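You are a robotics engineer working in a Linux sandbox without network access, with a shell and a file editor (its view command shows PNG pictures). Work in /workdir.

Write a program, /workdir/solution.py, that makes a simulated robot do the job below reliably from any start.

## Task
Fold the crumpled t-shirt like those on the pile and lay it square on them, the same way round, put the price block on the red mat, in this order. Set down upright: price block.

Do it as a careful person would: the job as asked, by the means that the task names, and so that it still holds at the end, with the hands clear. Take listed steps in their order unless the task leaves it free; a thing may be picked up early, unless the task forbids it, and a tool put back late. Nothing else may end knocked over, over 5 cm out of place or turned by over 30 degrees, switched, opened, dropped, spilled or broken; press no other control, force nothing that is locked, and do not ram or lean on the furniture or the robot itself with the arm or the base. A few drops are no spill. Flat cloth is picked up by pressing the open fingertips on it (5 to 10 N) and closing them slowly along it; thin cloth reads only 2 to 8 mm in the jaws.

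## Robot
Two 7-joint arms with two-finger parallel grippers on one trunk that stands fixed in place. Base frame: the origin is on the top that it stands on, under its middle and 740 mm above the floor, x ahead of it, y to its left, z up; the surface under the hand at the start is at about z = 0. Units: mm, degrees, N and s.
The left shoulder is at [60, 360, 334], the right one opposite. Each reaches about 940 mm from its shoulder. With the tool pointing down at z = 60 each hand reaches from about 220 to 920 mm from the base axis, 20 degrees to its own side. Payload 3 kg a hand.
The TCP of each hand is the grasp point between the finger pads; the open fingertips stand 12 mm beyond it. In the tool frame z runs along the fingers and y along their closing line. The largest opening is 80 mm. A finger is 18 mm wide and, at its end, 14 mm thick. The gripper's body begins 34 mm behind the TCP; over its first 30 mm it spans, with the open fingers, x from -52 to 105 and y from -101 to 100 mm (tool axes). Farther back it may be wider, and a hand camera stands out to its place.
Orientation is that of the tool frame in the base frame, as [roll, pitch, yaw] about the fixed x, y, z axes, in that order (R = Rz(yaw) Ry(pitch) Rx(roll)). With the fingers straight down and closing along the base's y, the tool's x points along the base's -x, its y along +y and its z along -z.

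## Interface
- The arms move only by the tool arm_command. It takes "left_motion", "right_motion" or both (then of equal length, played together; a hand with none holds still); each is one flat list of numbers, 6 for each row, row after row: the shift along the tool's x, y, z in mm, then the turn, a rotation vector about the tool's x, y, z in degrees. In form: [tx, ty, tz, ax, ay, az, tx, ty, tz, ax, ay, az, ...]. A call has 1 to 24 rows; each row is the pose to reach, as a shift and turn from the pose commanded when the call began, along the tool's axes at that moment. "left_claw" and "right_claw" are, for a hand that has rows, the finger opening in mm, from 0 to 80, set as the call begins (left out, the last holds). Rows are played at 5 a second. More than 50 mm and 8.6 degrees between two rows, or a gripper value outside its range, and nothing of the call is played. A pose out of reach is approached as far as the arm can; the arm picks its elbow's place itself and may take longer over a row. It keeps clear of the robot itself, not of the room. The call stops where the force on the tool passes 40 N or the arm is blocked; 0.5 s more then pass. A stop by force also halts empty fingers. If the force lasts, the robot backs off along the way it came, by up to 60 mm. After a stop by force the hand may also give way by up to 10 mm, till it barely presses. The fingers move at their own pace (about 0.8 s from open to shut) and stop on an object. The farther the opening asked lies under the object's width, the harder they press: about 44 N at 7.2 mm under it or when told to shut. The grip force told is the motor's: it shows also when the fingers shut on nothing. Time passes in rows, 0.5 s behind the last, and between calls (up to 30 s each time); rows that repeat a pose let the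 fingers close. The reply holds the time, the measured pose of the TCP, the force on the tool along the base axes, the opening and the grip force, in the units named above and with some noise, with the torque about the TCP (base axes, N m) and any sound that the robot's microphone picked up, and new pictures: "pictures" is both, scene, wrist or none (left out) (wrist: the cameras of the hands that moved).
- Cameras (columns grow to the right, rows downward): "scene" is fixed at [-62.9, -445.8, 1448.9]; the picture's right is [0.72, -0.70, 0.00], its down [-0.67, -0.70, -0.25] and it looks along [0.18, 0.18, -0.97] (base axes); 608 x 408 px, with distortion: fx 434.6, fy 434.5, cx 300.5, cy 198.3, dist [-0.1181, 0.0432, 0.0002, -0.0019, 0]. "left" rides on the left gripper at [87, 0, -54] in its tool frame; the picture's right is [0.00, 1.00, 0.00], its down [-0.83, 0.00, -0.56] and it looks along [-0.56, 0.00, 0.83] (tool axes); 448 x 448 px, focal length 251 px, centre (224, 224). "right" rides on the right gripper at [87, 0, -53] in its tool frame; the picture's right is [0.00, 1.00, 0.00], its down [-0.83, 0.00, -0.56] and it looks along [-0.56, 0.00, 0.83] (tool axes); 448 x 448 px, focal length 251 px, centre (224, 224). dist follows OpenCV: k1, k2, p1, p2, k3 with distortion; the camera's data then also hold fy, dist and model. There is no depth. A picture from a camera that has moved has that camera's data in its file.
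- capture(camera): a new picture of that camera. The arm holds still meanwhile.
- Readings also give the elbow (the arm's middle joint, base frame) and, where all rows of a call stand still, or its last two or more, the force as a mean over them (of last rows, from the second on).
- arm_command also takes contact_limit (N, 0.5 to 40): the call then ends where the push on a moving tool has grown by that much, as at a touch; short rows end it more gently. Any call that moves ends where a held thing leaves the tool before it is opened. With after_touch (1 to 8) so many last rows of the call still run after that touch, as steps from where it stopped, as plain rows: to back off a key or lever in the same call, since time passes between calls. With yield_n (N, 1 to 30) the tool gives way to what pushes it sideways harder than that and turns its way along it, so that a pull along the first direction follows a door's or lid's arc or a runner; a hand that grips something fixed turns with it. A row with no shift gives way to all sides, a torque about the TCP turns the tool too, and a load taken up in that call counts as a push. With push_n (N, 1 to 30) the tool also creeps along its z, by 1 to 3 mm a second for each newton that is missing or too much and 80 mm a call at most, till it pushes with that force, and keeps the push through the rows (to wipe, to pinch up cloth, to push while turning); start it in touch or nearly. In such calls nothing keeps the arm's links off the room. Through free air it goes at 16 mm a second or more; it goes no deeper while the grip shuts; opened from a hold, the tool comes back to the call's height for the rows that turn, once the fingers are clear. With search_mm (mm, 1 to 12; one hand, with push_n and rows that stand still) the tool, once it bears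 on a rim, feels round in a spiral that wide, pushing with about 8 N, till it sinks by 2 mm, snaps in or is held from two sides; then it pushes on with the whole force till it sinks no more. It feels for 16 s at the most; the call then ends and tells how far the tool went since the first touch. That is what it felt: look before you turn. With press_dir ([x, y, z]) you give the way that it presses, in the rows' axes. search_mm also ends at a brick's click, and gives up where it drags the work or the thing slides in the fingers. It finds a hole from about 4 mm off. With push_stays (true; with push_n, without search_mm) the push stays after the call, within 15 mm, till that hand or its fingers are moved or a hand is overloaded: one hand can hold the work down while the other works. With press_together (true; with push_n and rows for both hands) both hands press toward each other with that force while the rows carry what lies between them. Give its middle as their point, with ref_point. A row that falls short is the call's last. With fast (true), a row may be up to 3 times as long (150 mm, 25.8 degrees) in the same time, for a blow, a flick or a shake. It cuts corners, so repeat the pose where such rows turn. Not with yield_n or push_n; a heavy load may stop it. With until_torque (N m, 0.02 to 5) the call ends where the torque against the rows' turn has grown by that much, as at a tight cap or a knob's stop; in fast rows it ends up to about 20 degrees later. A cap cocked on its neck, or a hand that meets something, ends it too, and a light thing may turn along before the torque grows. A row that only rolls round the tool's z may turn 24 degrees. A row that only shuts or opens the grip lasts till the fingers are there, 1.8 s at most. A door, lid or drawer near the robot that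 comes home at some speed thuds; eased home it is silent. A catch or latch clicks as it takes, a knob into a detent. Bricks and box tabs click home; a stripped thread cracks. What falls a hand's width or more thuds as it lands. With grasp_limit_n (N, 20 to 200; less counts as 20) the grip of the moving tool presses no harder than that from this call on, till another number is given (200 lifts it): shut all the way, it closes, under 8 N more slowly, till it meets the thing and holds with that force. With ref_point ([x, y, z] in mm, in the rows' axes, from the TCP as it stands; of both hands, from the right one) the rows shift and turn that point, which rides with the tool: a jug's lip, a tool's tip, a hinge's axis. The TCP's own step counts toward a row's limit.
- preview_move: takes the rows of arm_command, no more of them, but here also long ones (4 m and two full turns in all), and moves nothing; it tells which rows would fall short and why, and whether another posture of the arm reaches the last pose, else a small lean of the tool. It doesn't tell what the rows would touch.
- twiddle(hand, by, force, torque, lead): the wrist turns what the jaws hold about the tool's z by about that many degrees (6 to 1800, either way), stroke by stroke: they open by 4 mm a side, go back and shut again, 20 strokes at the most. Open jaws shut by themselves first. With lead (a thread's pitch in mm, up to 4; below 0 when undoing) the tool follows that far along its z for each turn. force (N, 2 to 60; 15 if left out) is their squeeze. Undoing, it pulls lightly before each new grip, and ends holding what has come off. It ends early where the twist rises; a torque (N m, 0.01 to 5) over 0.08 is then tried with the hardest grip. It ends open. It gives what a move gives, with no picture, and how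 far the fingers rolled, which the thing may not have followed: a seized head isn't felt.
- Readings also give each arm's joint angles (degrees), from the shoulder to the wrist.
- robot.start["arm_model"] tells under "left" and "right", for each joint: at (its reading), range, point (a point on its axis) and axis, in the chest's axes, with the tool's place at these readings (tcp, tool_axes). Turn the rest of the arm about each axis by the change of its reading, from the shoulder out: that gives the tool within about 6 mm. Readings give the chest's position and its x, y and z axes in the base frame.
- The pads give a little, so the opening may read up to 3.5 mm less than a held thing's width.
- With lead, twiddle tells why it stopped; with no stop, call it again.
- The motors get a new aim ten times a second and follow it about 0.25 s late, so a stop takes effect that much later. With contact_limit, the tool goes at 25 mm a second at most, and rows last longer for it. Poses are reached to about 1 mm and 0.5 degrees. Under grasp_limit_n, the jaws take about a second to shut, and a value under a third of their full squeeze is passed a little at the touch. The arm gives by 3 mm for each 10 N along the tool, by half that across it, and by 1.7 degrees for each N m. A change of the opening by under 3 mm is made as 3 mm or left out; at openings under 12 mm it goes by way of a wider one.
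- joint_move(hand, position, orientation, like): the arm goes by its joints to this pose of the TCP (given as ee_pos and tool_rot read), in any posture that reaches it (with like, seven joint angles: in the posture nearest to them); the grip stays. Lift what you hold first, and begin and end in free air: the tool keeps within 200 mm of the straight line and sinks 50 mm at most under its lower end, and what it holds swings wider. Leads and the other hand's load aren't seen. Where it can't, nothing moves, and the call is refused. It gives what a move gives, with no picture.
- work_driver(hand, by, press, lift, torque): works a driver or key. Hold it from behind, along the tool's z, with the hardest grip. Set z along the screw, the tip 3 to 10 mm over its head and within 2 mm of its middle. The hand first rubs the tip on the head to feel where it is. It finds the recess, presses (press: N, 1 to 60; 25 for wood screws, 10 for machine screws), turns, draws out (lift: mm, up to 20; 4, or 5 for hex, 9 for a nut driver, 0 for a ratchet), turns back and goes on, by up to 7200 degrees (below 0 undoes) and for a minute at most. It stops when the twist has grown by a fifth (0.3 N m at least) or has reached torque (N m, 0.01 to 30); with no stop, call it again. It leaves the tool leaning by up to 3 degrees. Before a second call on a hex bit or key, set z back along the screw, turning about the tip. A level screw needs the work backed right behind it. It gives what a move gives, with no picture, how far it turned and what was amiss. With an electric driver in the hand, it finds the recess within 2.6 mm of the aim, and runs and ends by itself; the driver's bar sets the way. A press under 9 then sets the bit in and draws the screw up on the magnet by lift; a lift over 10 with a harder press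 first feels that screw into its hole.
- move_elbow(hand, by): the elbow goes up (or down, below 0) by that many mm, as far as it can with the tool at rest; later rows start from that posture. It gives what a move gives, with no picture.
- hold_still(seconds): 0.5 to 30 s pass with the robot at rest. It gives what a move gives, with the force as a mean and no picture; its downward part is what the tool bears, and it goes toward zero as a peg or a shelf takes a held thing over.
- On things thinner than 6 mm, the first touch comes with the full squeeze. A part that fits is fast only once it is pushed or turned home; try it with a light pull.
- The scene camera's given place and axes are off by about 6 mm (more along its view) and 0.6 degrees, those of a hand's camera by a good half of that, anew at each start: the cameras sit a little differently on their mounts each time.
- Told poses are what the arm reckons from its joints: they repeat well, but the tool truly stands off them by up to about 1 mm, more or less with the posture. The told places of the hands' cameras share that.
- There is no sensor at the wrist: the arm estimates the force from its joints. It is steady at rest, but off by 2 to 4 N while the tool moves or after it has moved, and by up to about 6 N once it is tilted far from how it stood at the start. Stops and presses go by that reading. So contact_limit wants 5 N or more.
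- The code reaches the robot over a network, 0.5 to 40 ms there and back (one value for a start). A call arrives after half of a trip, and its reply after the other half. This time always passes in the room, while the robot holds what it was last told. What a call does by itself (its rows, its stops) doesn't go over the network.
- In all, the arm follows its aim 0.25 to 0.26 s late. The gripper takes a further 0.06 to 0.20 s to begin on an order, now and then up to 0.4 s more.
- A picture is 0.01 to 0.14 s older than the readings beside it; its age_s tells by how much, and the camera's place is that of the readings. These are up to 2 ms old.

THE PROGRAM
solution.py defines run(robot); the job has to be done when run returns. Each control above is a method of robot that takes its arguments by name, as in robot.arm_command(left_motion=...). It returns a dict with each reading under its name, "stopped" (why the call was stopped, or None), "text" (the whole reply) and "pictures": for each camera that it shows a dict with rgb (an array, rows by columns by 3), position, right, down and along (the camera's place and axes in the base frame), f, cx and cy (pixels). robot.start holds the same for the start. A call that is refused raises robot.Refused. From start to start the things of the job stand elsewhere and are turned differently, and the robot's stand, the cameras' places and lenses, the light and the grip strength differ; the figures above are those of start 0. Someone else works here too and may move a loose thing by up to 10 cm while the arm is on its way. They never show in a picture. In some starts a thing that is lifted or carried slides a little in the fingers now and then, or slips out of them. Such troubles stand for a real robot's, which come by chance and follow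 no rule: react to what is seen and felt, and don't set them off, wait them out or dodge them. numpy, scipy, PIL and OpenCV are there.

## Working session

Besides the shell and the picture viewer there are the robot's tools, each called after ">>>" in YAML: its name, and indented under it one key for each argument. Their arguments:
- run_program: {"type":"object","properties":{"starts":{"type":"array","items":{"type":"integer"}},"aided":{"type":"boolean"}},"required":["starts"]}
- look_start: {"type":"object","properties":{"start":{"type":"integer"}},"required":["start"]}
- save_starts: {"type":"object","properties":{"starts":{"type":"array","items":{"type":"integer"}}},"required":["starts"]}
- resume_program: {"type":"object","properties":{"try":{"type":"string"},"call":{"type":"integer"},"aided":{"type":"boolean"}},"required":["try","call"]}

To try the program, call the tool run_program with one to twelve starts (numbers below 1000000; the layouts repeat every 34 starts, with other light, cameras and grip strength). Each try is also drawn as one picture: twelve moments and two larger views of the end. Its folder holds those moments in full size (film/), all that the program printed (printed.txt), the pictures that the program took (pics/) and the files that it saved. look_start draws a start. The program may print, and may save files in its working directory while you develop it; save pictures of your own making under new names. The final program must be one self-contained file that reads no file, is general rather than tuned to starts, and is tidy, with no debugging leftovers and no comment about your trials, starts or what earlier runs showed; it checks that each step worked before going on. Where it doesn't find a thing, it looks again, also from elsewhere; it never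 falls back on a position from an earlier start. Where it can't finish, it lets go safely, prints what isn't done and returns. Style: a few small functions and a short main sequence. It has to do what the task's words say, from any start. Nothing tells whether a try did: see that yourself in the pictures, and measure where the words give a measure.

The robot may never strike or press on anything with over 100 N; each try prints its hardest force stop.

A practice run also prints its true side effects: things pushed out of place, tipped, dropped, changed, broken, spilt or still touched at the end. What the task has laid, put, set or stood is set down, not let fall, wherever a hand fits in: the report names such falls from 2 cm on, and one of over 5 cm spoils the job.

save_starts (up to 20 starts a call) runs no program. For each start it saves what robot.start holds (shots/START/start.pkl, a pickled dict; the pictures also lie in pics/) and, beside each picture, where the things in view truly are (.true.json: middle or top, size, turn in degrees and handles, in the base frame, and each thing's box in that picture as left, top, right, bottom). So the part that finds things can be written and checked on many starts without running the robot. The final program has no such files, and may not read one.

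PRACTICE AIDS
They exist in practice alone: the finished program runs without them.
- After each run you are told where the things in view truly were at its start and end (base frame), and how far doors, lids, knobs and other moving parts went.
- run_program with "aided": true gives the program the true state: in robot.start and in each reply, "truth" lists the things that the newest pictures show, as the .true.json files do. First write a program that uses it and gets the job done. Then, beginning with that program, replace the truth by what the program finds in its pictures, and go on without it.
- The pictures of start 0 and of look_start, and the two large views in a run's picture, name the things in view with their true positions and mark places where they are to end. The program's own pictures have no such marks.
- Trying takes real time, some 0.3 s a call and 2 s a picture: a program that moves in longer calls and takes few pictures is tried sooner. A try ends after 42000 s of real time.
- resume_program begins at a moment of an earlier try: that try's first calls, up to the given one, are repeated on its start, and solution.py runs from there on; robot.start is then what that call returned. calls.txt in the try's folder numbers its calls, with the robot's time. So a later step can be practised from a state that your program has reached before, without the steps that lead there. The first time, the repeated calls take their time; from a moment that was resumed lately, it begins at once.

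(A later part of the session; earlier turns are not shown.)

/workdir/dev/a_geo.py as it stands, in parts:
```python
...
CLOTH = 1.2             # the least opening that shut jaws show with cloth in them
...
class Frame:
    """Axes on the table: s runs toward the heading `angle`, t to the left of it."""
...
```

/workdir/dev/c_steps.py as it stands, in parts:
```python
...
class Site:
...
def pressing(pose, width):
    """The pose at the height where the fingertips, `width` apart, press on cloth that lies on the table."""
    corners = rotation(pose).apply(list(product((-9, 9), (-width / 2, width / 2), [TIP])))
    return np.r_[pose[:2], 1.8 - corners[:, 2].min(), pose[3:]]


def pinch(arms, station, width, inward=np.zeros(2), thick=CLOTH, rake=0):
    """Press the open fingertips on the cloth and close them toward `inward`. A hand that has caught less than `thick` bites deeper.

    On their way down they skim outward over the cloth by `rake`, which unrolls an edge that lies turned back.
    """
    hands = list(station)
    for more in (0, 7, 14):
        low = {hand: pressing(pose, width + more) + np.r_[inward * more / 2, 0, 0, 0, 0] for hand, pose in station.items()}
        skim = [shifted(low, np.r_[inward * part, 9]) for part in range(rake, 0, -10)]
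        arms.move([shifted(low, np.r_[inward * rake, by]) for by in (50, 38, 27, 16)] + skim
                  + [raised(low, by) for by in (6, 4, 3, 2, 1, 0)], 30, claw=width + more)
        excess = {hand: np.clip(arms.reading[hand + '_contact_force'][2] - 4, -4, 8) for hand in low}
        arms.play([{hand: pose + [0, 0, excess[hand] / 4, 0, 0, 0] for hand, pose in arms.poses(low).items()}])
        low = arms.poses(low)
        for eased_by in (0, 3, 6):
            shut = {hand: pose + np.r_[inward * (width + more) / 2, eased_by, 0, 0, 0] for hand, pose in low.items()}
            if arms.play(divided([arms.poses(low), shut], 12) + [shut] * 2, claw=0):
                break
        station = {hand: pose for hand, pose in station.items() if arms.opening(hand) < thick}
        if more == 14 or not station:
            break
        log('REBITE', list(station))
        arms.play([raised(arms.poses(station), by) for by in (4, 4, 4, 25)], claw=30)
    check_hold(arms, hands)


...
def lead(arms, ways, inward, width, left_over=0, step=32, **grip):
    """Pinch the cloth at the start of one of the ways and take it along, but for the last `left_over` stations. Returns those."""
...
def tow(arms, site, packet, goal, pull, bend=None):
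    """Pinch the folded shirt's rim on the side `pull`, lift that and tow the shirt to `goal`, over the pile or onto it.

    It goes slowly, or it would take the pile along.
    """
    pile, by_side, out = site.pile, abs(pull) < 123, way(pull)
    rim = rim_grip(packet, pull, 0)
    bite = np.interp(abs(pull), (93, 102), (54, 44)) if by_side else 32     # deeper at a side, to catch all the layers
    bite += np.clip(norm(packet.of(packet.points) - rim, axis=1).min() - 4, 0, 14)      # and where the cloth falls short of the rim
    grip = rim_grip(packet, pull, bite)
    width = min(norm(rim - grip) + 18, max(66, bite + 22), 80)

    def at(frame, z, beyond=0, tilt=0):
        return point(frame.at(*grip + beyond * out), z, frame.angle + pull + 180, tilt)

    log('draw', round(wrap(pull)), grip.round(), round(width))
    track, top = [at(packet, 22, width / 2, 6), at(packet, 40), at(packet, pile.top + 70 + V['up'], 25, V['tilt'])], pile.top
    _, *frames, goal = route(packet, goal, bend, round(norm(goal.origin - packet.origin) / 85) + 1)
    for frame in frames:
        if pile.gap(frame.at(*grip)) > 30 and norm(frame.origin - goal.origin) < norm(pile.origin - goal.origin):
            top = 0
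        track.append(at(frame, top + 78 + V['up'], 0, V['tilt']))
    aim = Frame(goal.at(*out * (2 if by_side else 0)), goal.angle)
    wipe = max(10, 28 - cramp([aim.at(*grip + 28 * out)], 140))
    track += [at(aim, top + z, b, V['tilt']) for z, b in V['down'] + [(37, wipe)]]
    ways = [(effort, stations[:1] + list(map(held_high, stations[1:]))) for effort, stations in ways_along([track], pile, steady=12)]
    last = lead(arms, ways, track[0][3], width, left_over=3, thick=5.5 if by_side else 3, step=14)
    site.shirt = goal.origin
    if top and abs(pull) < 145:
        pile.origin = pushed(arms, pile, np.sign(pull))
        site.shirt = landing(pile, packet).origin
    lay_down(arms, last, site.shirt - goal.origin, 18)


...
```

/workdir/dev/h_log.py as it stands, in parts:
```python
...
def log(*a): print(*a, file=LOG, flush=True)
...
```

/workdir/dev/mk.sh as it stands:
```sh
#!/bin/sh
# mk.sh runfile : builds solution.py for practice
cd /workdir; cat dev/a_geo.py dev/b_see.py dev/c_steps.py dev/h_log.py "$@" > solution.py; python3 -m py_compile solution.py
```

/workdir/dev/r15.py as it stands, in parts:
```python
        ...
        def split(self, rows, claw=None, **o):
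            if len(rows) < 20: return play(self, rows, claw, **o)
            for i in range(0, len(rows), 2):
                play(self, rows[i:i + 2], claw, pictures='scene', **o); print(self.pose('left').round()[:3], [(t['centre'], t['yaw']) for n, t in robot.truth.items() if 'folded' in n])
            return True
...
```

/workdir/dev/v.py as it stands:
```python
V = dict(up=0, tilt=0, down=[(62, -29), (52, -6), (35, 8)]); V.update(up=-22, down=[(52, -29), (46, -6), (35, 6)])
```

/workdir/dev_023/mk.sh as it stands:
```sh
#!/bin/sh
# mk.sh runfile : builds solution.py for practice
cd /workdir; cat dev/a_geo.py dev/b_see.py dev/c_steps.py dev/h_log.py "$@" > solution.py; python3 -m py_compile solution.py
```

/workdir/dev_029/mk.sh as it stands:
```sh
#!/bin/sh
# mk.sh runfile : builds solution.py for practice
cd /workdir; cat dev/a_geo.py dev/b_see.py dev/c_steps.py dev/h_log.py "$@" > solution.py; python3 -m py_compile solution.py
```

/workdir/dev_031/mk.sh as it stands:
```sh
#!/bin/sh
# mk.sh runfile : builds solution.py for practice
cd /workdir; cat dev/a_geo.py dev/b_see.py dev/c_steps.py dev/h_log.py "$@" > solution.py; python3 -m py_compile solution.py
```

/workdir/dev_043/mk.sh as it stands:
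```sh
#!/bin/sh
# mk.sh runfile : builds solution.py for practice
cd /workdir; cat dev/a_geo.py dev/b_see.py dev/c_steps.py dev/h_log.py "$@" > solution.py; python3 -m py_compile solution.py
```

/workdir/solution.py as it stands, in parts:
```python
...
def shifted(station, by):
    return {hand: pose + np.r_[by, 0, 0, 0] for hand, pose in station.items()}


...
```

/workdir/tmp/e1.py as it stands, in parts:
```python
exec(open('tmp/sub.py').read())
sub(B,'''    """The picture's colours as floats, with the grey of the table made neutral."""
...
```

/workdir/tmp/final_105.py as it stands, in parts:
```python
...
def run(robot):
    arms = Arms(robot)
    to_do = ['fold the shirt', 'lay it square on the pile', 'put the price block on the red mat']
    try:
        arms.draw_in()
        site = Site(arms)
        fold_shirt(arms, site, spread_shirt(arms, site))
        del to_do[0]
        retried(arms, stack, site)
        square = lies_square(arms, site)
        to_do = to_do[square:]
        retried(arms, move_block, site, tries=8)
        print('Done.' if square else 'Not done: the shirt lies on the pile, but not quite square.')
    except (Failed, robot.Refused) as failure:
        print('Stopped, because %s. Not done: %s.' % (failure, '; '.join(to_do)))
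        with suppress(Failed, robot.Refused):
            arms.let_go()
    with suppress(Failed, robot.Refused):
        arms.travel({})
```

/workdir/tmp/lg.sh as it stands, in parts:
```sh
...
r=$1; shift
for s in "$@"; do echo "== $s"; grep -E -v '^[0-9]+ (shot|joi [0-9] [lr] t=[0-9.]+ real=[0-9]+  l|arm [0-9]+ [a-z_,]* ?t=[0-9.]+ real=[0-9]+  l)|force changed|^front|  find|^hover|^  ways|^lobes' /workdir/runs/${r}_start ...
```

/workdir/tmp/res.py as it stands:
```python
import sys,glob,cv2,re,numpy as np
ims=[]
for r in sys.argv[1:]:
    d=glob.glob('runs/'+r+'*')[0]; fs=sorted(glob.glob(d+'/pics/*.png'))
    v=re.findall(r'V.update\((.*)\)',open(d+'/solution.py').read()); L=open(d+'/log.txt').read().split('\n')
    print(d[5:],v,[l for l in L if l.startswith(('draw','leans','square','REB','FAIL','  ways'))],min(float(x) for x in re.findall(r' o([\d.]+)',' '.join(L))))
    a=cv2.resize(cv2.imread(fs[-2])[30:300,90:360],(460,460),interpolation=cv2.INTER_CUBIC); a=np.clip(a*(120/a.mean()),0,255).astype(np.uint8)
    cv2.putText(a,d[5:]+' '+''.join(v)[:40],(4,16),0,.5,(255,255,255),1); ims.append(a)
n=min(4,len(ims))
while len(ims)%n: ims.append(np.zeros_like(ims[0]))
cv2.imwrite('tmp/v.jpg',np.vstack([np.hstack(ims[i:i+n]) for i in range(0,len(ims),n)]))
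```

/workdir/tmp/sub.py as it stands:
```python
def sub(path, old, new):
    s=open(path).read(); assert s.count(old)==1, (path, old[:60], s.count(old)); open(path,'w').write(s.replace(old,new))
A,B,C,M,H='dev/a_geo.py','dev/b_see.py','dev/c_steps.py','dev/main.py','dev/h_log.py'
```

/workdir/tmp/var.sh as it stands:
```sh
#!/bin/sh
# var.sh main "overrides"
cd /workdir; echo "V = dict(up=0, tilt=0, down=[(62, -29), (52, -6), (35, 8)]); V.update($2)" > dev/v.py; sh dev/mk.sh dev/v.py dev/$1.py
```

View /workdir/tmp/v.jpg

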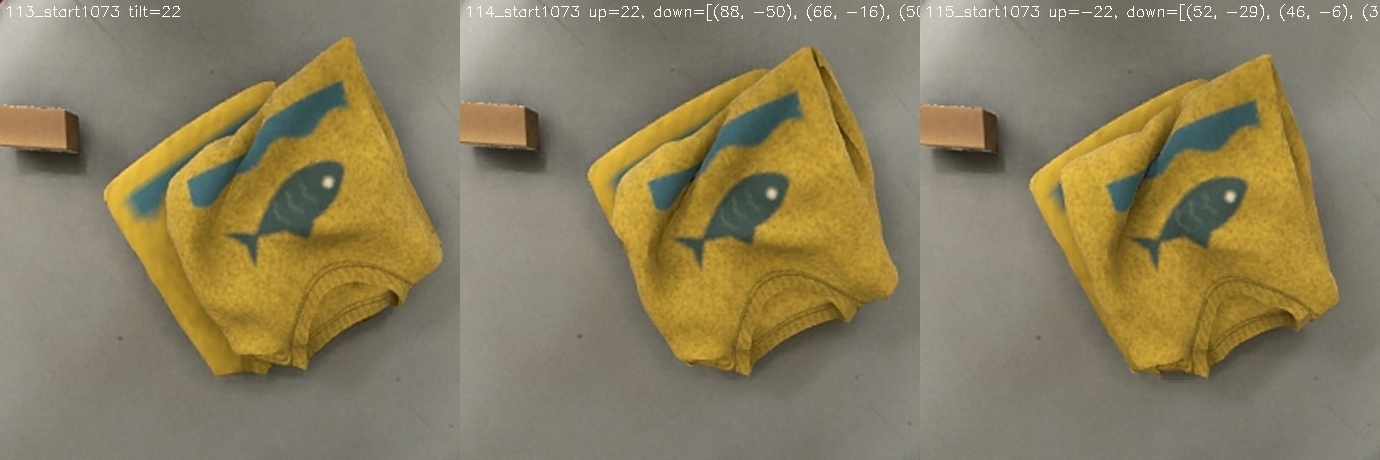

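```bash
cd /workdir && python3 - <<'EOF'
exec(open('tmp/sub.py').read())
sub(C,"track.append(at(frame, top + 78 + V['up'], 0, V['tilt']))","track.append(at(Frame(frame.at(V['aside']), frame.angle), top + 78 + V['up'], 0, V['tilt']))")
sub(C,"track += [at(aim, top + z, b, V['tilt']) for z, b in V['down'] + [(37, wipe)]]",
      "track += [at(Frame(aim.at(s), aim.angle), top + z, b, V['tilt']) for z, b, s in V['down'] + [(37, wipe, V['down'][-1][2])]]")
EOF
sh tmp/var.sh r18_1073 "up=8, aside=-26, down=[(66, -29, -26), (52, -6, -18), (35, 8, -6)]"
```

```text
(no output)
```

>>> resume_program:
  try: "112_start1073"
  call: 143

```text
start 1073: the program ran to its end; ended at 294 s after 23 calls; force stops 0; side effects: none; picture: runs/116_start1073/film.png
truly, at the start (base frame, mm): yellow t-shirt middle [235.0, -67.0, 28.0], its own corners (two of the hem, then the upper outer ends) [[173.0, -47.0, 2.0], [198.0, -135.0, 2.0], [227.0, -164.0, 1.0], [195.0, 17.0, 1.0]], the middle of its top edge [334.0, -92.0, 2.0], 21% lying open; price block middle [144.0, -635.0, 17.0], turned 40.0 degrees; red mat top [25.0, -575.0, 3.0], turned -90.0 degrees
truly, at the end (base frame, mm): yellow t-shirt middle [330.0, -507.0, 44.0], its own corners (two of the hem, then the upper outer ends) [[404.0, -395.0, 22.0], [425.0, -492.0, 53.0], [313.0, -601.0, 46.0], [307.0, -449.0, 38.0]], the middle of its top edge [421.0, -540.0, 49.0], 33% lying open; price block middle [144.0, -635.0, 17.0], turned 40.0 degrees; red mat top [25.0, -575.0, 3.0], turned -90.0 degrees; folded yellow t-shirt middle [346.0, -571.0, 31.0], turned -104.0 degrees; folded yellow t-shirt middle [358.0, -561.0, 10.0], turned -112.0 degrees
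False
```

```bash
cd /workdir && sh tmp/var.sh r18_1073 "tilt=-14, aside=0, down=[(66, -29, 0), (52, -6, -6), (35, 8, -16)]"
```

```text
(no output)
```

>>> resume_program:
  try: "112_start1073"
  call: 143

```text
start 1073: the program ran to its end; ended at 282 s after 19 calls; force stops 0; side effects: none; picture: runs/117_start1073/film.png
truly, at the start (base frame, mm): yellow t-shirt middle [235.0, -67.0, 28.0], its own corners (two of the hem, then the upper outer ends) [[173.0, -47.0, 2.0], [198.0, -135.0, 2.0], [227.0, -164.0, 1.0], [195.0, 17.0, 1.0]], the middle of its top edge [334.0, -92.0, 2.0], 21% lying open; price block middle [144.0, -635.0, 17.0], turned 40.0 degrees; red mat top [25.0, -575.0, 3.0], turned -90.0 degrees
truly, at the end (base frame, mm): yellow t-shirt middle [331.0, -558.0, 56.0], its own corners (two of the hem, then the upper outer ends) [[423.0, -571.0, 52.0], [383.0, -624.0, 50.0], [297.0, -614.0, 50.0], [327.0, -508.0, 57.0]], the middle of its top edge [428.0, -605.0, 49.0], 27% lying open; price block middle [144.0, -635.0, 17.0], turned 40.0 degrees; red mat top [25.0, -575.0, 3.0], turned -90.0 degrees; folded yellow t-shirt middle [345.0, -573.0, 31.0], turned -107.0 degrees
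True
```

```bash
cd /workdir; cp tmp/final_105.py solution.py; python3 tmp/res.py 116 117
```

```text
116_start1073 ['up=8, aside=-26, down=[(66, -29, -26), (52, -6, -18), (35, 8, -6)]'] ['draw -102 [-11. -51.] 63', "  ways [('r', 22, 5), ('r', 22, 5), ('l', 393, 334)] ", 'leans [-6]', 'square [-136.  -84.] [ 88. 138.]'] 5.5
117_start1073 ['tilt=-14, aside=0, down=[(66, -29, 0), (52, -6, -6), (35, 8, -16)]'] ['draw -102 [-11. -51.] 63', "  ways [('r', 22, 3), ('r', 22, 3), ('l', 381, 318)] ", 'leans [-3]', 'square [-106.  -98.] [91. 97.]'] 7.5
```

View /workdir/tmp/v.jpg

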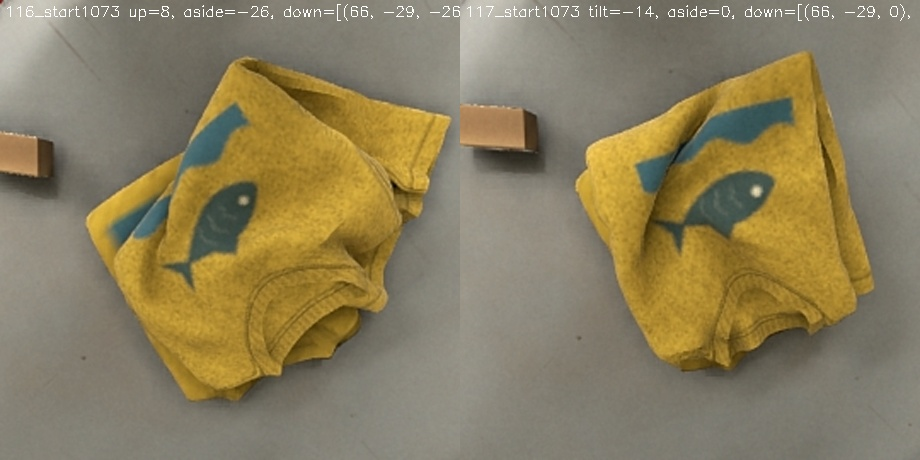

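```bash
cd /workdir && for r in 107 110 113 114 115 116 117; do echo "== $r"; grep -E "^folded|^(7|8|9|10) arm" runs/${r}_*/log.txt | head -5 | sed 's/ real=[0-9]*//; s/l(330.* r(/r(/' | cut -c1-120; done; cat > tmp/sidep2.py <<'EOF'
import glob,re,sys,numpy as np
R=[]
for f in sorted(glob.glob('runs/*/log.txt')):
    n=int(f.split('/')[1][:3])
    if n<49: continue
    L=open(f).read().split('\n')
    for i,l in enumerate(L):
        if l.startswith('draw ') and abs(int(l.split()[1]))<123:
            A=[m for m in L[i+1:i+25] if ' arm ' in m][:3]
            if len(A)<3: continue
            T=[float(re.search(r't=([\d.]+)',m)[1]) for m in A]
            H=[re.findall(r'\((-?\d+) (-?\d+) (-?\d+)\) F(-?\d+) o([\d.]+)',m) for m in A]
            k=int(float(H[2][1][4])<float(H[2][0][4])); H=np.array([h[k] for h in H],float)
            R.append((int(l.split()[-1]),round(T[2]-T[1],1),int(A[2].split()[2]),H[0,3],H[1,3],H[2,3],H[2,2]-H[1,2],H[2,4]))
R=np.array(R)
for lo,hi in ((60,68),(69,81)):
    Q=R[(R[:,0]>=lo)&(R[:,0]<=hi)&(R[:,7]>3)]; print(lo,len(Q),'mean',Q[:,7].mean().round(2),'corr w dur rows F0 F1 F2 dz',[round(np.corrcoef(Q[:,j],Q[:,7])[0,1],2) for j in range(7)])
    for d in np.unique(Q[:,1]): print('  dur',d,np.sort(Q[Q[:,1]==d,7]))
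EOF
python3 tmp/sidep2.py 2>/dev/null
```

```text
== 107
folded [ 515. -279.] -18.4 212x187 top 26
7 arm 11  t=265.9  r(462 -344 19) F3 o65.8 j21,3,147,35
8 arm 1  t=266.7  r(462 -344 19) F2 o65.8 j21,4,147,35
9 arm 5  t=268.2  r(484 -320 21) F8 o6.2 j23,4,143,33
10 arm 4  t=269.5  r(482 -319 42) F-2 o30.2 j18,3,145,31
== 110
folded [ 516. -279.] -18.4 213x188 top 24
7 arm 11  t=265.9  r(462 -344 20) F2 o65.8 j21,3,147,35
8 arm 1  t=266.7  r(462 -344 19) F2 o65.8 j21,3,147,35
9 arm 5  t=268.2  r(484 -320 21) F8 o6.7 j23,4,143,33
10 arm 24  t=273.5  r(323 -503 106) F0 o6.4 j-6,-21,165,0
== 113
folded [ 501. -307.] -19.7 221x189 top 27
7 arm 11  t=263.5  r(457 -377 19) F4 o62.6 j21,3,151,44
8 arm 1  t=264.2  r(457 -378 19) F4 o62.6 j21,3,151,44
9 arm 5  t=266.2  r(475 -350 21) F7 o7.2 j22,1,149,42
10 arm 24  t=271.5  r(349 -550 103) F-1 o6.7 j0,-17,160,43
== 114
folded [ 501. -307.] -19.7 221x189 top 27
7 arm 11  t=263.4  r(457 -377 19) F4 o62.6 j21,6,151,37
8 arm 1  t=264.1  r(457 -377 19) F4 o62.6 j21,6,151,37
9 arm 5  t=266.1  r(475 -351 21) F8 o7.0 j22,4,149,35
10 arm 24  t=271.4  r(362 -530 130) F0 o6.7 j-10,-37,164,-14
== 115
folded [ 501. -307.] -19.7 221x189 top 27
7 arm 11  t=262.7  r(458 -377 19) F4 o62.6 j21,4,151,44
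8 arm 1  t=263.4  r(458 -377 19) F4 o62.6 j21,4,151,44
9 arm 5  t=265.4  r(475 -351 21) F8 o8.1 j22,2,149,42
10 arm 24  t=271.0  r(344 -560 86) F0 o7.8 j2,-43,164,4
== 116
folded [ 501. -308.] -20.0 223x190 top 26
7 arm 11  t=264.9  r(456 -378 20) F3 o62.6 j20,3,150,33
8 arm 1  t=265.6  r(456 -378 20) F3 o62.6 j20,3,150,33
9 arm 5  t=267.6  r(474 -352 21) F8 o6.4 j21,3,147,32
10 arm 24  t=272.9  r(330 -531 112) F0 o5.5 j-8,-29,166,-10
== 117
folded [ 501. -307.] -19.7 221x189 top 27
7 arm 11  t=262.7  r(457 -377 20) F4 o62.6 j21,5,151,35
8 arm 1  t=263.4  r(457 -377 20) F4 o62.6 j21,5,151,35
9 arm 5  t=265.4  r(474 -351 21) F8 o7.8 j21,4,149,34
10 arm 24  t=271.5  r(351 -549 105) F0 o7.5 j-2,-47,161,-35
60 68 mean 7.9 corr w dur rows F0 F1 F2 dz [np.float64(-0.13), np.float64(-0.06), np.float64(-0.14), np.float64(-0.03), np.float64(0.11), np.float64(-0.33), np.float64(0.03)]
  dur 1.5 [6.  6.2 6.2 6.7 7.4]
  dur 1.6 [6.1]
  dur 1.7 [4.4]
  dur 2.0 [6.  6.2 6.4 6.4 6.7 6.7 7.  7.  7.  7.  7.2 7.2 7.3 7.3 7.4 7.8 7.8 7.9
 8.1 8.9 8.9]
  dur 2.1 [ 6.1  6.2  7.   7.2  7.2  7.3  7.6  7.8  8.2  8.8  8.8  9.  30.2]
  dur 2.2 [ 6.   6.5 30.1]
  dur 2.3 [7.3 9.1]
  dur 2.4 [8.4 8.6]
  dur 3.7 [6.2 6.6 7.2 7.4 7.6 8.3 8.4 9. ]
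  dur 3.8 [6.3 7.  7.  8.5]
  dur 3.9 [5.9 6.5 6.6 7.  7.4 7.6 7.7]
  dur 4.2 [6.2]
69 23 mean 8.4 corr w dur rows F0 F1 F2 dz [np.float64(0.03), np.float64(0.34), np.float64(nan), np.float64(-0.04), np.float64(0.06), np.float64(-0.36), np.float64(0.19)]
  dur 1.7 [6.4 7.9 8.3 8.4]
  dur 2.2 [ 7.1  7.2  7.3  7.3  7.4  8.1  8.4  8.5  8.6  8.8 10.3 10.4]
  dur 2.3 [ 8.3  8.4  8.4  8.8 10.5]
  dur 2.4 [9.8]
  dur 2.6 [8.6]
```

```bash
cd /workdir && cp dev_105/c_steps.py dev/c_steps.py && python3 - <<'EOF'
exec(open('tmp/sub.py').read())
sub(C,"thick=5.5 if by_side else 3","thick=V['thick'] if by_side else 3")
sub(C,"(93, 102), (54, 44))","(93, 102), (54, V['bite']))")
EOF
sh tmp/var.sh r18_1073 "bite=39, thick=6.6"
```

```text
(no output)
```

>>> resume_program:
  try: "112_start1073"
  call: 143

```text
start 1073: the program ran to its end; ended at 304 s after 31 calls; force stops 0; side effects: none; picture: runs/118_start1073/film.png
truly, at the start (base frame, mm): yellow t-shirt middle [235.0, -67.0, 28.0], its own corners (two of the hem, then the upper outer ends) [[173.0, -47.0, 2.0], [198.0, -135.0, 2.0], [227.0, -164.0, 1.0], [195.0, 17.0, 1.0]], the middle of its top edge [334.0, -92.0, 2.0], 21% lying open; price block middle [144.0, -635.0, 17.0], turned 40.0 degrees; red mat top [25.0, -575.0, 3.0], turned -90.0 degrees
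truly, at the end (base frame, mm): yellow t-shirt middle [364.0, -500.0, 42.0], its own corners (two of the hem, then the upper outer ends) [[453.0, -405.0, 19.0], [452.0, -496.0, 51.0], [410.0, -543.0, 46.0], [345.0, -448.0, 25.0]], the middle of its top edge [451.0, -556.0, 43.0], 32% lying open; price block middle [144.0, -635.0, 17.0], turned 40.0 degrees; red mat top [25.0, -575.0, 3.0], turned -90.0 degrees; folded yellow t-shirt middle [348.0, -565.0, 31.0], turned -108.0 degrees; folded yellow t-shirt middle [358.0, -561.0, 10.0], turned -112.0 degrees
False
```

```bash
cd /workdir && sh tmp/var.sh r18_1073 "bite=36, thick=6.6"
```

```text
(no output)
```

>>> resume_program:
  try: "112_start1073"
  call: 143

```text
start 1073: the program ran to its end; ended at 302 s after 31 calls; force stops 0; side effects: none; picture: runs/119_start1073/film.png
truly, at the start (base frame, mm): yellow t-shirt middle [235.0, -67.0, 28.0], its own corners (two of the hem, then the upper outer ends) [[173.0, -47.0, 2.0], [198.0, -135.0, 2.0], [227.0, -164.0, 1.0], [195.0, 17.0, 1.0]], the middle of its top edge [334.0, -92.0, 2.0], 21% lying open; price block middle [144.0, -635.0, 17.0], turned 40.0 degrees; red mat top [25.0, -575.0, 3.0], turned -90.0 degrees
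truly, at the end (base frame, mm): yellow t-shirt middle [361.0, -499.0, 42.0], its own corners (two of the hem, then the upper outer ends) [[445.0, -398.0, 21.0], [453.0, -491.0, 34.0], [404.0, -540.0, 43.0], [340.0, -449.0, 25.0]], the middle of its top edge [447.0, -550.0, 43.0], 32% lying open; price block middle [144.0, -635.0, 17.0], turned 40.0 degrees; red mat top [25.0, -575.0, 3.0], turned -90.0 degrees; folded yellow t-shirt middle [345.0, -570.0, 31.0], turned -107.0 degrees; folded yellow t-shirt middle [357.0, -561.0, 10.0], turned -112.0 degrees
False
```

```bash
cd /workdir; cp tmp/final_105.py solution.py; python3 tmp/res.py 118 119; for r in 118 119; do grep " arm " runs/${r}_*/log.txt | sed 's/.* o//; s/ j.*//' | tr '\n' ' '; echo; done
```

```text
118_start1073 ['bite=39, thick=6.6'] ['draw -102 [-12. -56.] 58', "  ways [('r', 16, 2), ('r', 16, 2), ('l', 407, 346)] ", "REBITE ['right']", "REBITE ['right']", 'leans [-1]', 'square [-104.  -80.] [ 99. 144.]'] 3.8
119_start1073 ['bite=36, thick=6.6'] ['draw -102 [-13. -59.] 55', "  ways [('r', 16, 2), ('r', 16, 2), ('l', 413, 351)] ", "REBITE ['right']", "REBITE ['right']", 'leans [-1]', 'square [-108.  -83.] [102. 140.]'] 3.8
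57.7 57.7 5.2 30.2 65.2 65.2 4.1 30.2 72.2 72.2 3.8 3.8 3.8 3.8 25.8 79.8 
54.8 54.8 4.6 29.6 61.8 61.8 4.1 29.9 69.0 69.0 3.8 3.8 3.8 3.8 25.8 80.0 
```

View /workdir/tmp/v.jpg

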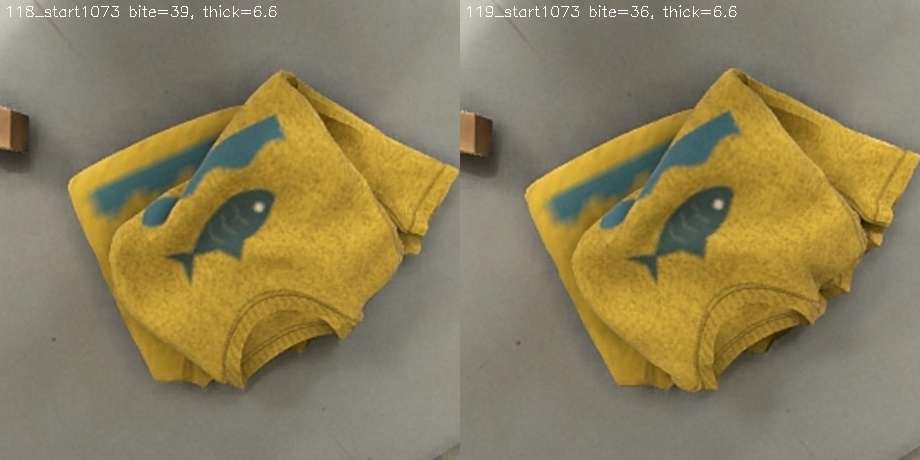

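```bash
cd /workdir && python3 - <<'EOF'
exec(open('tmp/sub.py').read())
sub(C,"thick=CLOTH, rake=0):","thick=CLOTH, bites=(0, 7, 14), rake=0):")
sub(C,"    for more in (0, 7, 14):","    for more in bites:")
sub(C,"if more == 14 or not station:","if more == bites[-1] or not station:")
sub(C,"    last = lead(arms, ways, track[0][3], width, left_over=3, thick=V['thick'] if by_side else 3, step=14)",
      "    catch = {'thick': V['thick'], 'bites': (0, 22)} if by_side else {'thick': 3}\n    last = lead(arms, ways, track[0][3], width, left_over=3, step=14, **catch)")
EOF
sh tmp/var.sh r18_1073 "bite=40, thick=6.6"
```

```text
(no output)
```

>>> resume_program:
  try: "112_start1073"
  call: 143

```text
start 1073: the program ran to its end; ended at 293 s after 23 calls; force stops 0; side effects: none; picture: runs/120_start1073/film.png
truly, at the start (base frame, mm): yellow t-shirt middle [235.0, -67.0, 28.0], its own corners (two of the hem, then the upper outer ends) [[173.0, -47.0, 2.0], [198.0, -135.0, 2.0], [227.0, -164.0, 1.0], [195.0, 17.0, 1.0]], the middle of its top edge [334.0, -92.0, 2.0], 21% lying open; price block middle [144.0, -635.0, 17.0], turned 40.0 degrees; red mat top [25.0, -575.0, 3.0], turned -90.0 degrees
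truly, at the end (base frame, mm): yellow t-shirt middle [336.0, -571.0, 57.0], its own corners (two of the hem, then the upper outer ends) [[432.0, -566.0, 52.0], [394.0, -634.0, 51.0], [309.0, -632.0, 49.0], [327.0, -515.0, 57.0]], the middle of its top edge [437.0, -608.0, 43.0], 27% lying open; price block middle [144.0, -635.0, 17.0], turned 40.0 degrees; red mat top [25.0, -575.0, 3.0], turned -90.0 degrees; folded yellow t-shirt middle [342.0, -577.0, 31.0], turned -109.0 degrees
True
```

```bash
cd /workdir && sh tmp/var.sh r18_1073 "bite=47, thick=6.6"
```

```text
(no output)
```

>>> resume_program:
  try: "112_start1073"
  call: 143

```text
start 1073: the program ran to its end; ended at 281 s after 19 calls; force stops 0; side effects: none; picture: runs/121_start1073/film.png
truly, at the start (base frame, mm): yellow t-shirt middle [235.0, -67.0, 28.0], its own corners (two of the hem, then the upper outer ends) [[173.0, -47.0, 2.0], [198.0, -135.0, 2.0], [227.0, -164.0, 1.0], [195.0, 17.0, 1.0]], the middle of its top edge [334.0, -92.0, 2.0], 21% lying open; price block middle [144.0, -635.0, 17.0], turned 40.0 degrees; red mat top [25.0, -575.0, 3.0], turned -90.0 degrees
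truly, at the end (base frame, mm): yellow t-shirt middle [342.0, -556.0, 56.0], its own corners (two of the hem, then the upper outer ends) [[434.0, -561.0, 52.0], [404.0, -620.0, 50.0], [320.0, -607.0, 50.0], [329.0, -511.0, 57.0]], the middle of its top edge [447.0, -591.0, 43.0], 27% lying open; price block middle [144.0, -635.0, 17.0], turned 40.0 degrees; red mat top [25.0, -575.0, 3.0], turned -90.0 degrees; folded yellow t-shirt middle [342.0, -578.0, 31.0], turned -109.0 degrees
True
```

```bash
cd /workdir; cp tmp/final_105.py solution.py; python3 tmp/res.py 120 121; for r in 120 121; do grep " arm " runs/${r}_*/log.txt | sed 's/.* o//; s/ j.*//' | tr '\n' ' '; echo; done
```

```text
120_start1073 ['bite=40, thick=6.6'] ['draw -102 [-12. -55.] 59', "  ways [('r', 16, 2), ('r', 16, 2), ('l', 406, 344)] ", "REBITE ['right']", 'leans [-1]', 'square [-99. -96.] [94. 96.]'] 5.8
121_start1073 ['bite=47, thick=6.6'] ['draw -102 [-10. -48.] 66', "  ways [('r', 16, 2), ('r', 16, 2), ('l', 395, 332)] ", 'leans [-1]', 'square [-96. -91.] [100.  94.]'] 8.7
58.6 58.6 5.8 29.6 79.5 79.5 7.8 7.5 7.5 7.5 32.5 79.5 
65.8 65.8 9.0 8.7 8.7 8.7 35.7 80.0 
```

View /workdir/tmp/v.jpg

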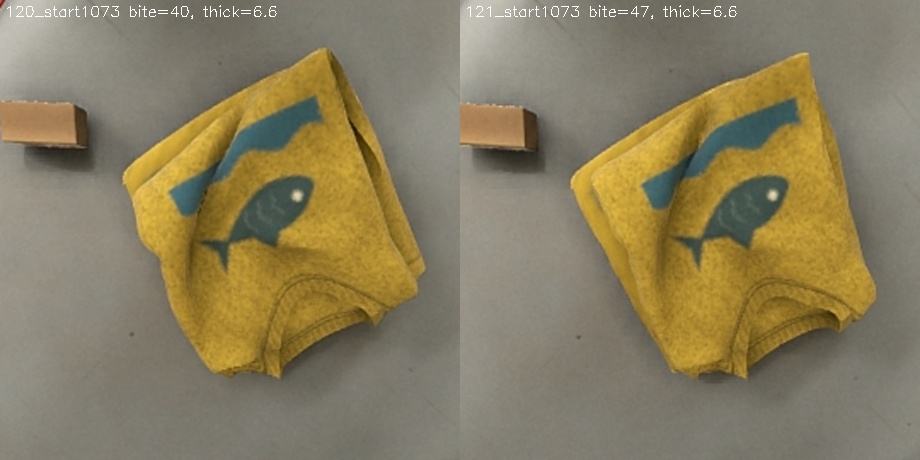

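```bash
cd /workdir && sed 's/<123/>=123/' tmp/sidep.py > tmp/cornp.py && python3 tmp/cornp.py 49 | wc -l; python3 tmp/cornp.py 49 | grep REB; grep -n "pinch(arms\|lead(arms" dev_105/c_steps.py | cut -c1-170
```

```text
8
147:def pinch(arms, station, width, inward=np.zeros(2), thick=CLOTH, rake=0):
186:def lead(arms, ways, inward, width, left_over=0, step=32, **grip):
190:    pinch(arms, stations[0], width, way(inward), **grip)
310:    pinch(arms, stations[0], 60)
350:    pinch(arms, stations[0], 40, way(hem.angle))
394:    lead(arms, ways_along(tracks, site.pile), inward, 36)
464:    last = lead(arms, ways_along(tracks, site.pile, steady=12), inward, 50, left_over=3, rake=rake)
611:    last = lead(arms, ways, track[0][3], width, left_over=3, thick=5.5 if by_side else 3, step=14)Traceback (most recent call last):
  File "/workdir/tmp/cornp.py", line 15, in <module>
    if min(o)<17: ops.append(min(o))
       ~~~^^^
ValueError: min() iterable argument is empty
Traceback (most recent call last):
  File "/workdir/tmp/cornp.py", line 15, in <module>
    if min(o)<17: ops.append(min(o))
       ~~~^^^
ValueError: min() iterable argument is empty
```

```bash
cd /workdir && sed -i 's/if min(o)<17/if o and min(o)<17/' tmp/cornp.py && python3 tmp/cornp.py 49 | wc -l; python3 tmp/cornp.py 49 | grep REB; grep -n "lead(" dev_105/c_steps.py | cut -c1-170; sed -n 261,280p dev_105/c_steps.py
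```

```text
161
072_start395 L21 132 [-59.  74.] 61 [2.3, 2.3, 2.3, 2.3] REBREB [-106. -113.] [105.  91.]
073_start435 L27 132 [-65.  77.] 61 [2.3, 3.1, 3.1] REB [-110. -122.] [107.  84.]
186:def lead(arms, ways, inward, width, left_over=0, step=32, **grip):
394:    lead(arms, ways_along(tracks, site.pile), inward, 36)
464:    last = lead(arms, ways_along(tracks, site.pile, steady=12), inward, 50, left_over=3, rake=rake)
611:    last = lead(arms, ways, track[0][3], width, left_over=3, thick=5.5 if by_side else 3, step=14)
def bring_heap(arms, site):
    """Slide the heap to the floor, its collar to the back of that frame. Returns the ways from its middle to the left and right cuff."""
    points, lobes = heap_lobes(arms, site.heap)
    if len(lobes) < 3:
        raise Failed('the collar and the cuffs do not all show')
    heap = points.mean(axis=0)
    collar, *cuffs = [tip for _, tip in sorted(lobes[:3], key=lambda lobe: -lobe[0].sum())]
    now = Frame(np.mean(cuffs, axis=0), heading(cuffs[0] - cuffs[1]) - 90)
    now = Frame(now.origin, now.angle + 180 * (now.of(collar)[0] > 0))
    goal = Frame(site.floor.origin, now.angle + wrap(site.floor.angle - now.angle))
    track = [point(heap, 30, now.angle), point(heap, 36, now.angle), point(goal.at(*now.of(heap)), 36, goal.angle)]
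    stations = arms.start_on(ways_along([track], site.pile))
    arms.move([raised(stations[0], by) for by in (40, 25, 12, 0)], 30, claw=80)
    arms.jaws(stations[0], 0)
    check_hold(arms, stations[0])
    arms.move(stations[1:])
    release(arms, 80)
    site.heap = goal.at(*now.of(heap))
    return [goal.at(0, side * norm(cuffs[0] - cuffs[1]) / 2) - site.heap for side in (1, -1)]
```

```bash
cd /workdir && cp dev_105/c_steps.py dev/c_steps.py && python3 - <<'EOF'
exec(open('tmp/sub.py').read())
sub(C,"thick=CLOTH, rake=0):","thick=CLOTH, deeper=(7, 14), rake=0):")
sub(C,"A hand that has caught less than `thick` bites deeper.","A hand that has caught less than `thick` bites `deeper`.")
sub(C,"""    for more in (0, 7, 14):
        low = {hand: pressing(pose, width + more) + np.r_[inward * more / 2, 0, 0, 0, 0] for hand, pose in station.items()}
""","""    for more in (0, *deeper):
        span = min(width + more, 80)
        low = shifted({hand: pressing(pose, span) for hand, pose in station.items()}, np.r_[inward * (more + (width - span) / 2), 0])
""")
sub(C,"30, claw=width + more)","30, claw=span)")
sub(C,"shut = {hand: pose + np.r_[inward * (width + more) / 2, eased_by, 0, 0, 0] for hand, pose in low.items()}","shut = shifted(low, np.r_[inward * span / 2, eased_by])")
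sub(C,"if more == 14 or not station:","if more == deeper[-1] or not station:")
sub(C,"(93, 102), (54, 44))","(93, 102), (54, 46))")
sub(C,"    last = lead(arms, ways, track[0][3], width, left_over=3, thick=5.5 if by_side else 3, step=14)",
      "    catch = {'thick': 6.6, 'deeper': [20]} if by_side else {'thick': 3}\n    last = lead(arms, ways, track[0][3], width, left_over=3, step=14, **catch)")
sub(M,"['fold the shirt', 'lay it square on the pile', 'put","['fold the shirt and lay it square on the pile', 'put")
sub(M,"        del to_do[0]\n","")
EOF
python3 dev/final.py && python3 tmp/chk.py && diff solution.py tmp/final_105.py; cp solution.py tmp/final_122.py; mkdir -p dev_122 && cp dev/*.py dev/mk.sh dev_122/; sed -i 's/(54, 46))/(54, 41))/' dev/c_steps.py && sh dev/mk.sh dev/r18_1073.py && cp dev_122/c_steps.py dev/c_steps.py
```

```text
1269 lines
long open_out 28
long tow 31
unused def run
1270 lines; over 130: 25 over 140: []
682,683c682,683
< def pinch(arms, station, width, inward=np.zeros(2), thick=CLOTH, deeper=(7, 14), rake=0):
<     """Press the open fingertips on the cloth and close them toward `inward`. A hand that has caught less than `thick` bites `deeper`.
---
> def pinch(arms, station, width, inward=np.zeros(2), thick=CLOTH, rake=0):
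>     """Press the open fingertips on the cloth and close them toward `inward`. A hand that has caught less than `thick` bites deeper.
688,690c688,689
<     for more in (0, *deeper):
<         span = min(width + more, 80)
<         low = shifted({hand: pressing(pose, span) for hand, pose in station.items()}, np.r_[inward * (more + (width - span) / 2), 0])
---
>     for more in (0, 7, 14):
>         low = {hand: pressing(pose, width + more) + np.r_[inward * more / 2, 0, 0, 0, 0] for hand, pose in station.items()}
693c692
<                   + [raised(low, by) for by in (6, 4, 3, 2, 1, 0)], 30, claw=span)
---
>                   + [raised(low, by) for by in (6, 4, 3, 2, 1, 0)], 30, claw=width + more)
698c697
<             shut = shifted(low, np.r_[inward * span / 2, eased_by])
---
>             shut = {hand: pose + np.r_[inward * (width + more) / 2, eased_by, 0, 0, 0] for hand, pose in low.items()}
702c701
<         if more == deeper[-1] or not station:
---
>         if more == 14 or not station:
1112c1111
<     bite = np.interp(abs(pull), (93, 102), (54, 46)) if by_side else 32     # deeper at a side, to catch all the layers
---
>     bite = np.interp(abs(pull), (93, 102), (54, 44)) if by_side else 32     # deeper at a side, to catch all the layers
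1130,1131c1129
<     catch = {'thick': 6.6, 'deeper': [20]} if by_side else {'thick': 3}
<     last = lead(arms, ways, track[0][3], width, left_over=3, step=14, **catch)
---
>     last = lead(arms, ways, track[0][3], width, left_over=3, thick=5.5 if by_side else 3, step=14)
1254c1252
<     to_do = ['fold the shirt and lay it square on the pile', 'put the price block on the red mat']
---
>     to_do = ['fold the shirt', 'lay it square on the pile', 'put the price block on the red mat']
1258a1257
>         del to_do[0]
```

>>> resume_program:
  try: "112_start1073"
  call: 143

```text
start 1073: the program ran to its end; ended at 289 s after 23 calls; force stops 0; side effects: none; picture: runs/122_start1073/film.png
truly, at the start (base frame, mm): yellow t-shirt middle [235.0, -67.0, 28.0], its own corners (two of the hem, then the upper outer ends) [[173.0, -47.0, 2.0], [198.0, -135.0, 2.0], [227.0, -164.0, 1.0], [195.0, 17.0, 1.0]], the middle of its top edge [334.0, -92.0, 2.0], 21% lying open; price block middle [144.0, -635.0, 17.0], turned 40.0 degrees; red mat top [25.0, -575.0, 3.0], turned -90.0 degrees
truly, at the end (base frame, mm): yellow t-shirt middle [344.0, -554.0, 55.0], its own corners (two of the hem, then the upper outer ends) [[441.0, -546.0, 51.0], [401.0, -622.0, 51.0], [314.0, -617.0, 50.0], [337.0, -497.0, 57.0]], the middle of its top edge [443.0, -595.0, 43.0], 27% lying open; price block middle [144.0, -635.0, 17.0], turned 40.0 degrees; red mat top [25.0, -575.0, 3.0], turned -90.0 degrees; folded yellow t-shirt middle [340.0, -582.0, 31.0], turned -108.0 degrees
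True
```

```bash
cd /workdir; cp tmp/final_122.py solution.py; python3 tmp/res.py 122; grep " arm " runs/122_*/log.txt | sed 's/.* o//; s/ j.*//' | tr '\n' ' '
```

```text
122_start1073 [] ['draw -102 [-12. -54.] 60', "  ways [('r', 16, 2), ('r', 16, 2), ('l', 404, 342)] ", "REBITE ['right']", 'leans [-1]', 'square [-99. -98.] [97. 97.]'] 5.2
59.7 59.7 5.2 30.2 80.0 80.0 8.1 7.8 7.8 7.8 33.9 79.8 
```

```bash
cd /workdir && cmp solution.py tmp/final_122.py && echo clean; grep -c "log(\|Spy\|V\[" solution.py
```

```text
clean
3
```

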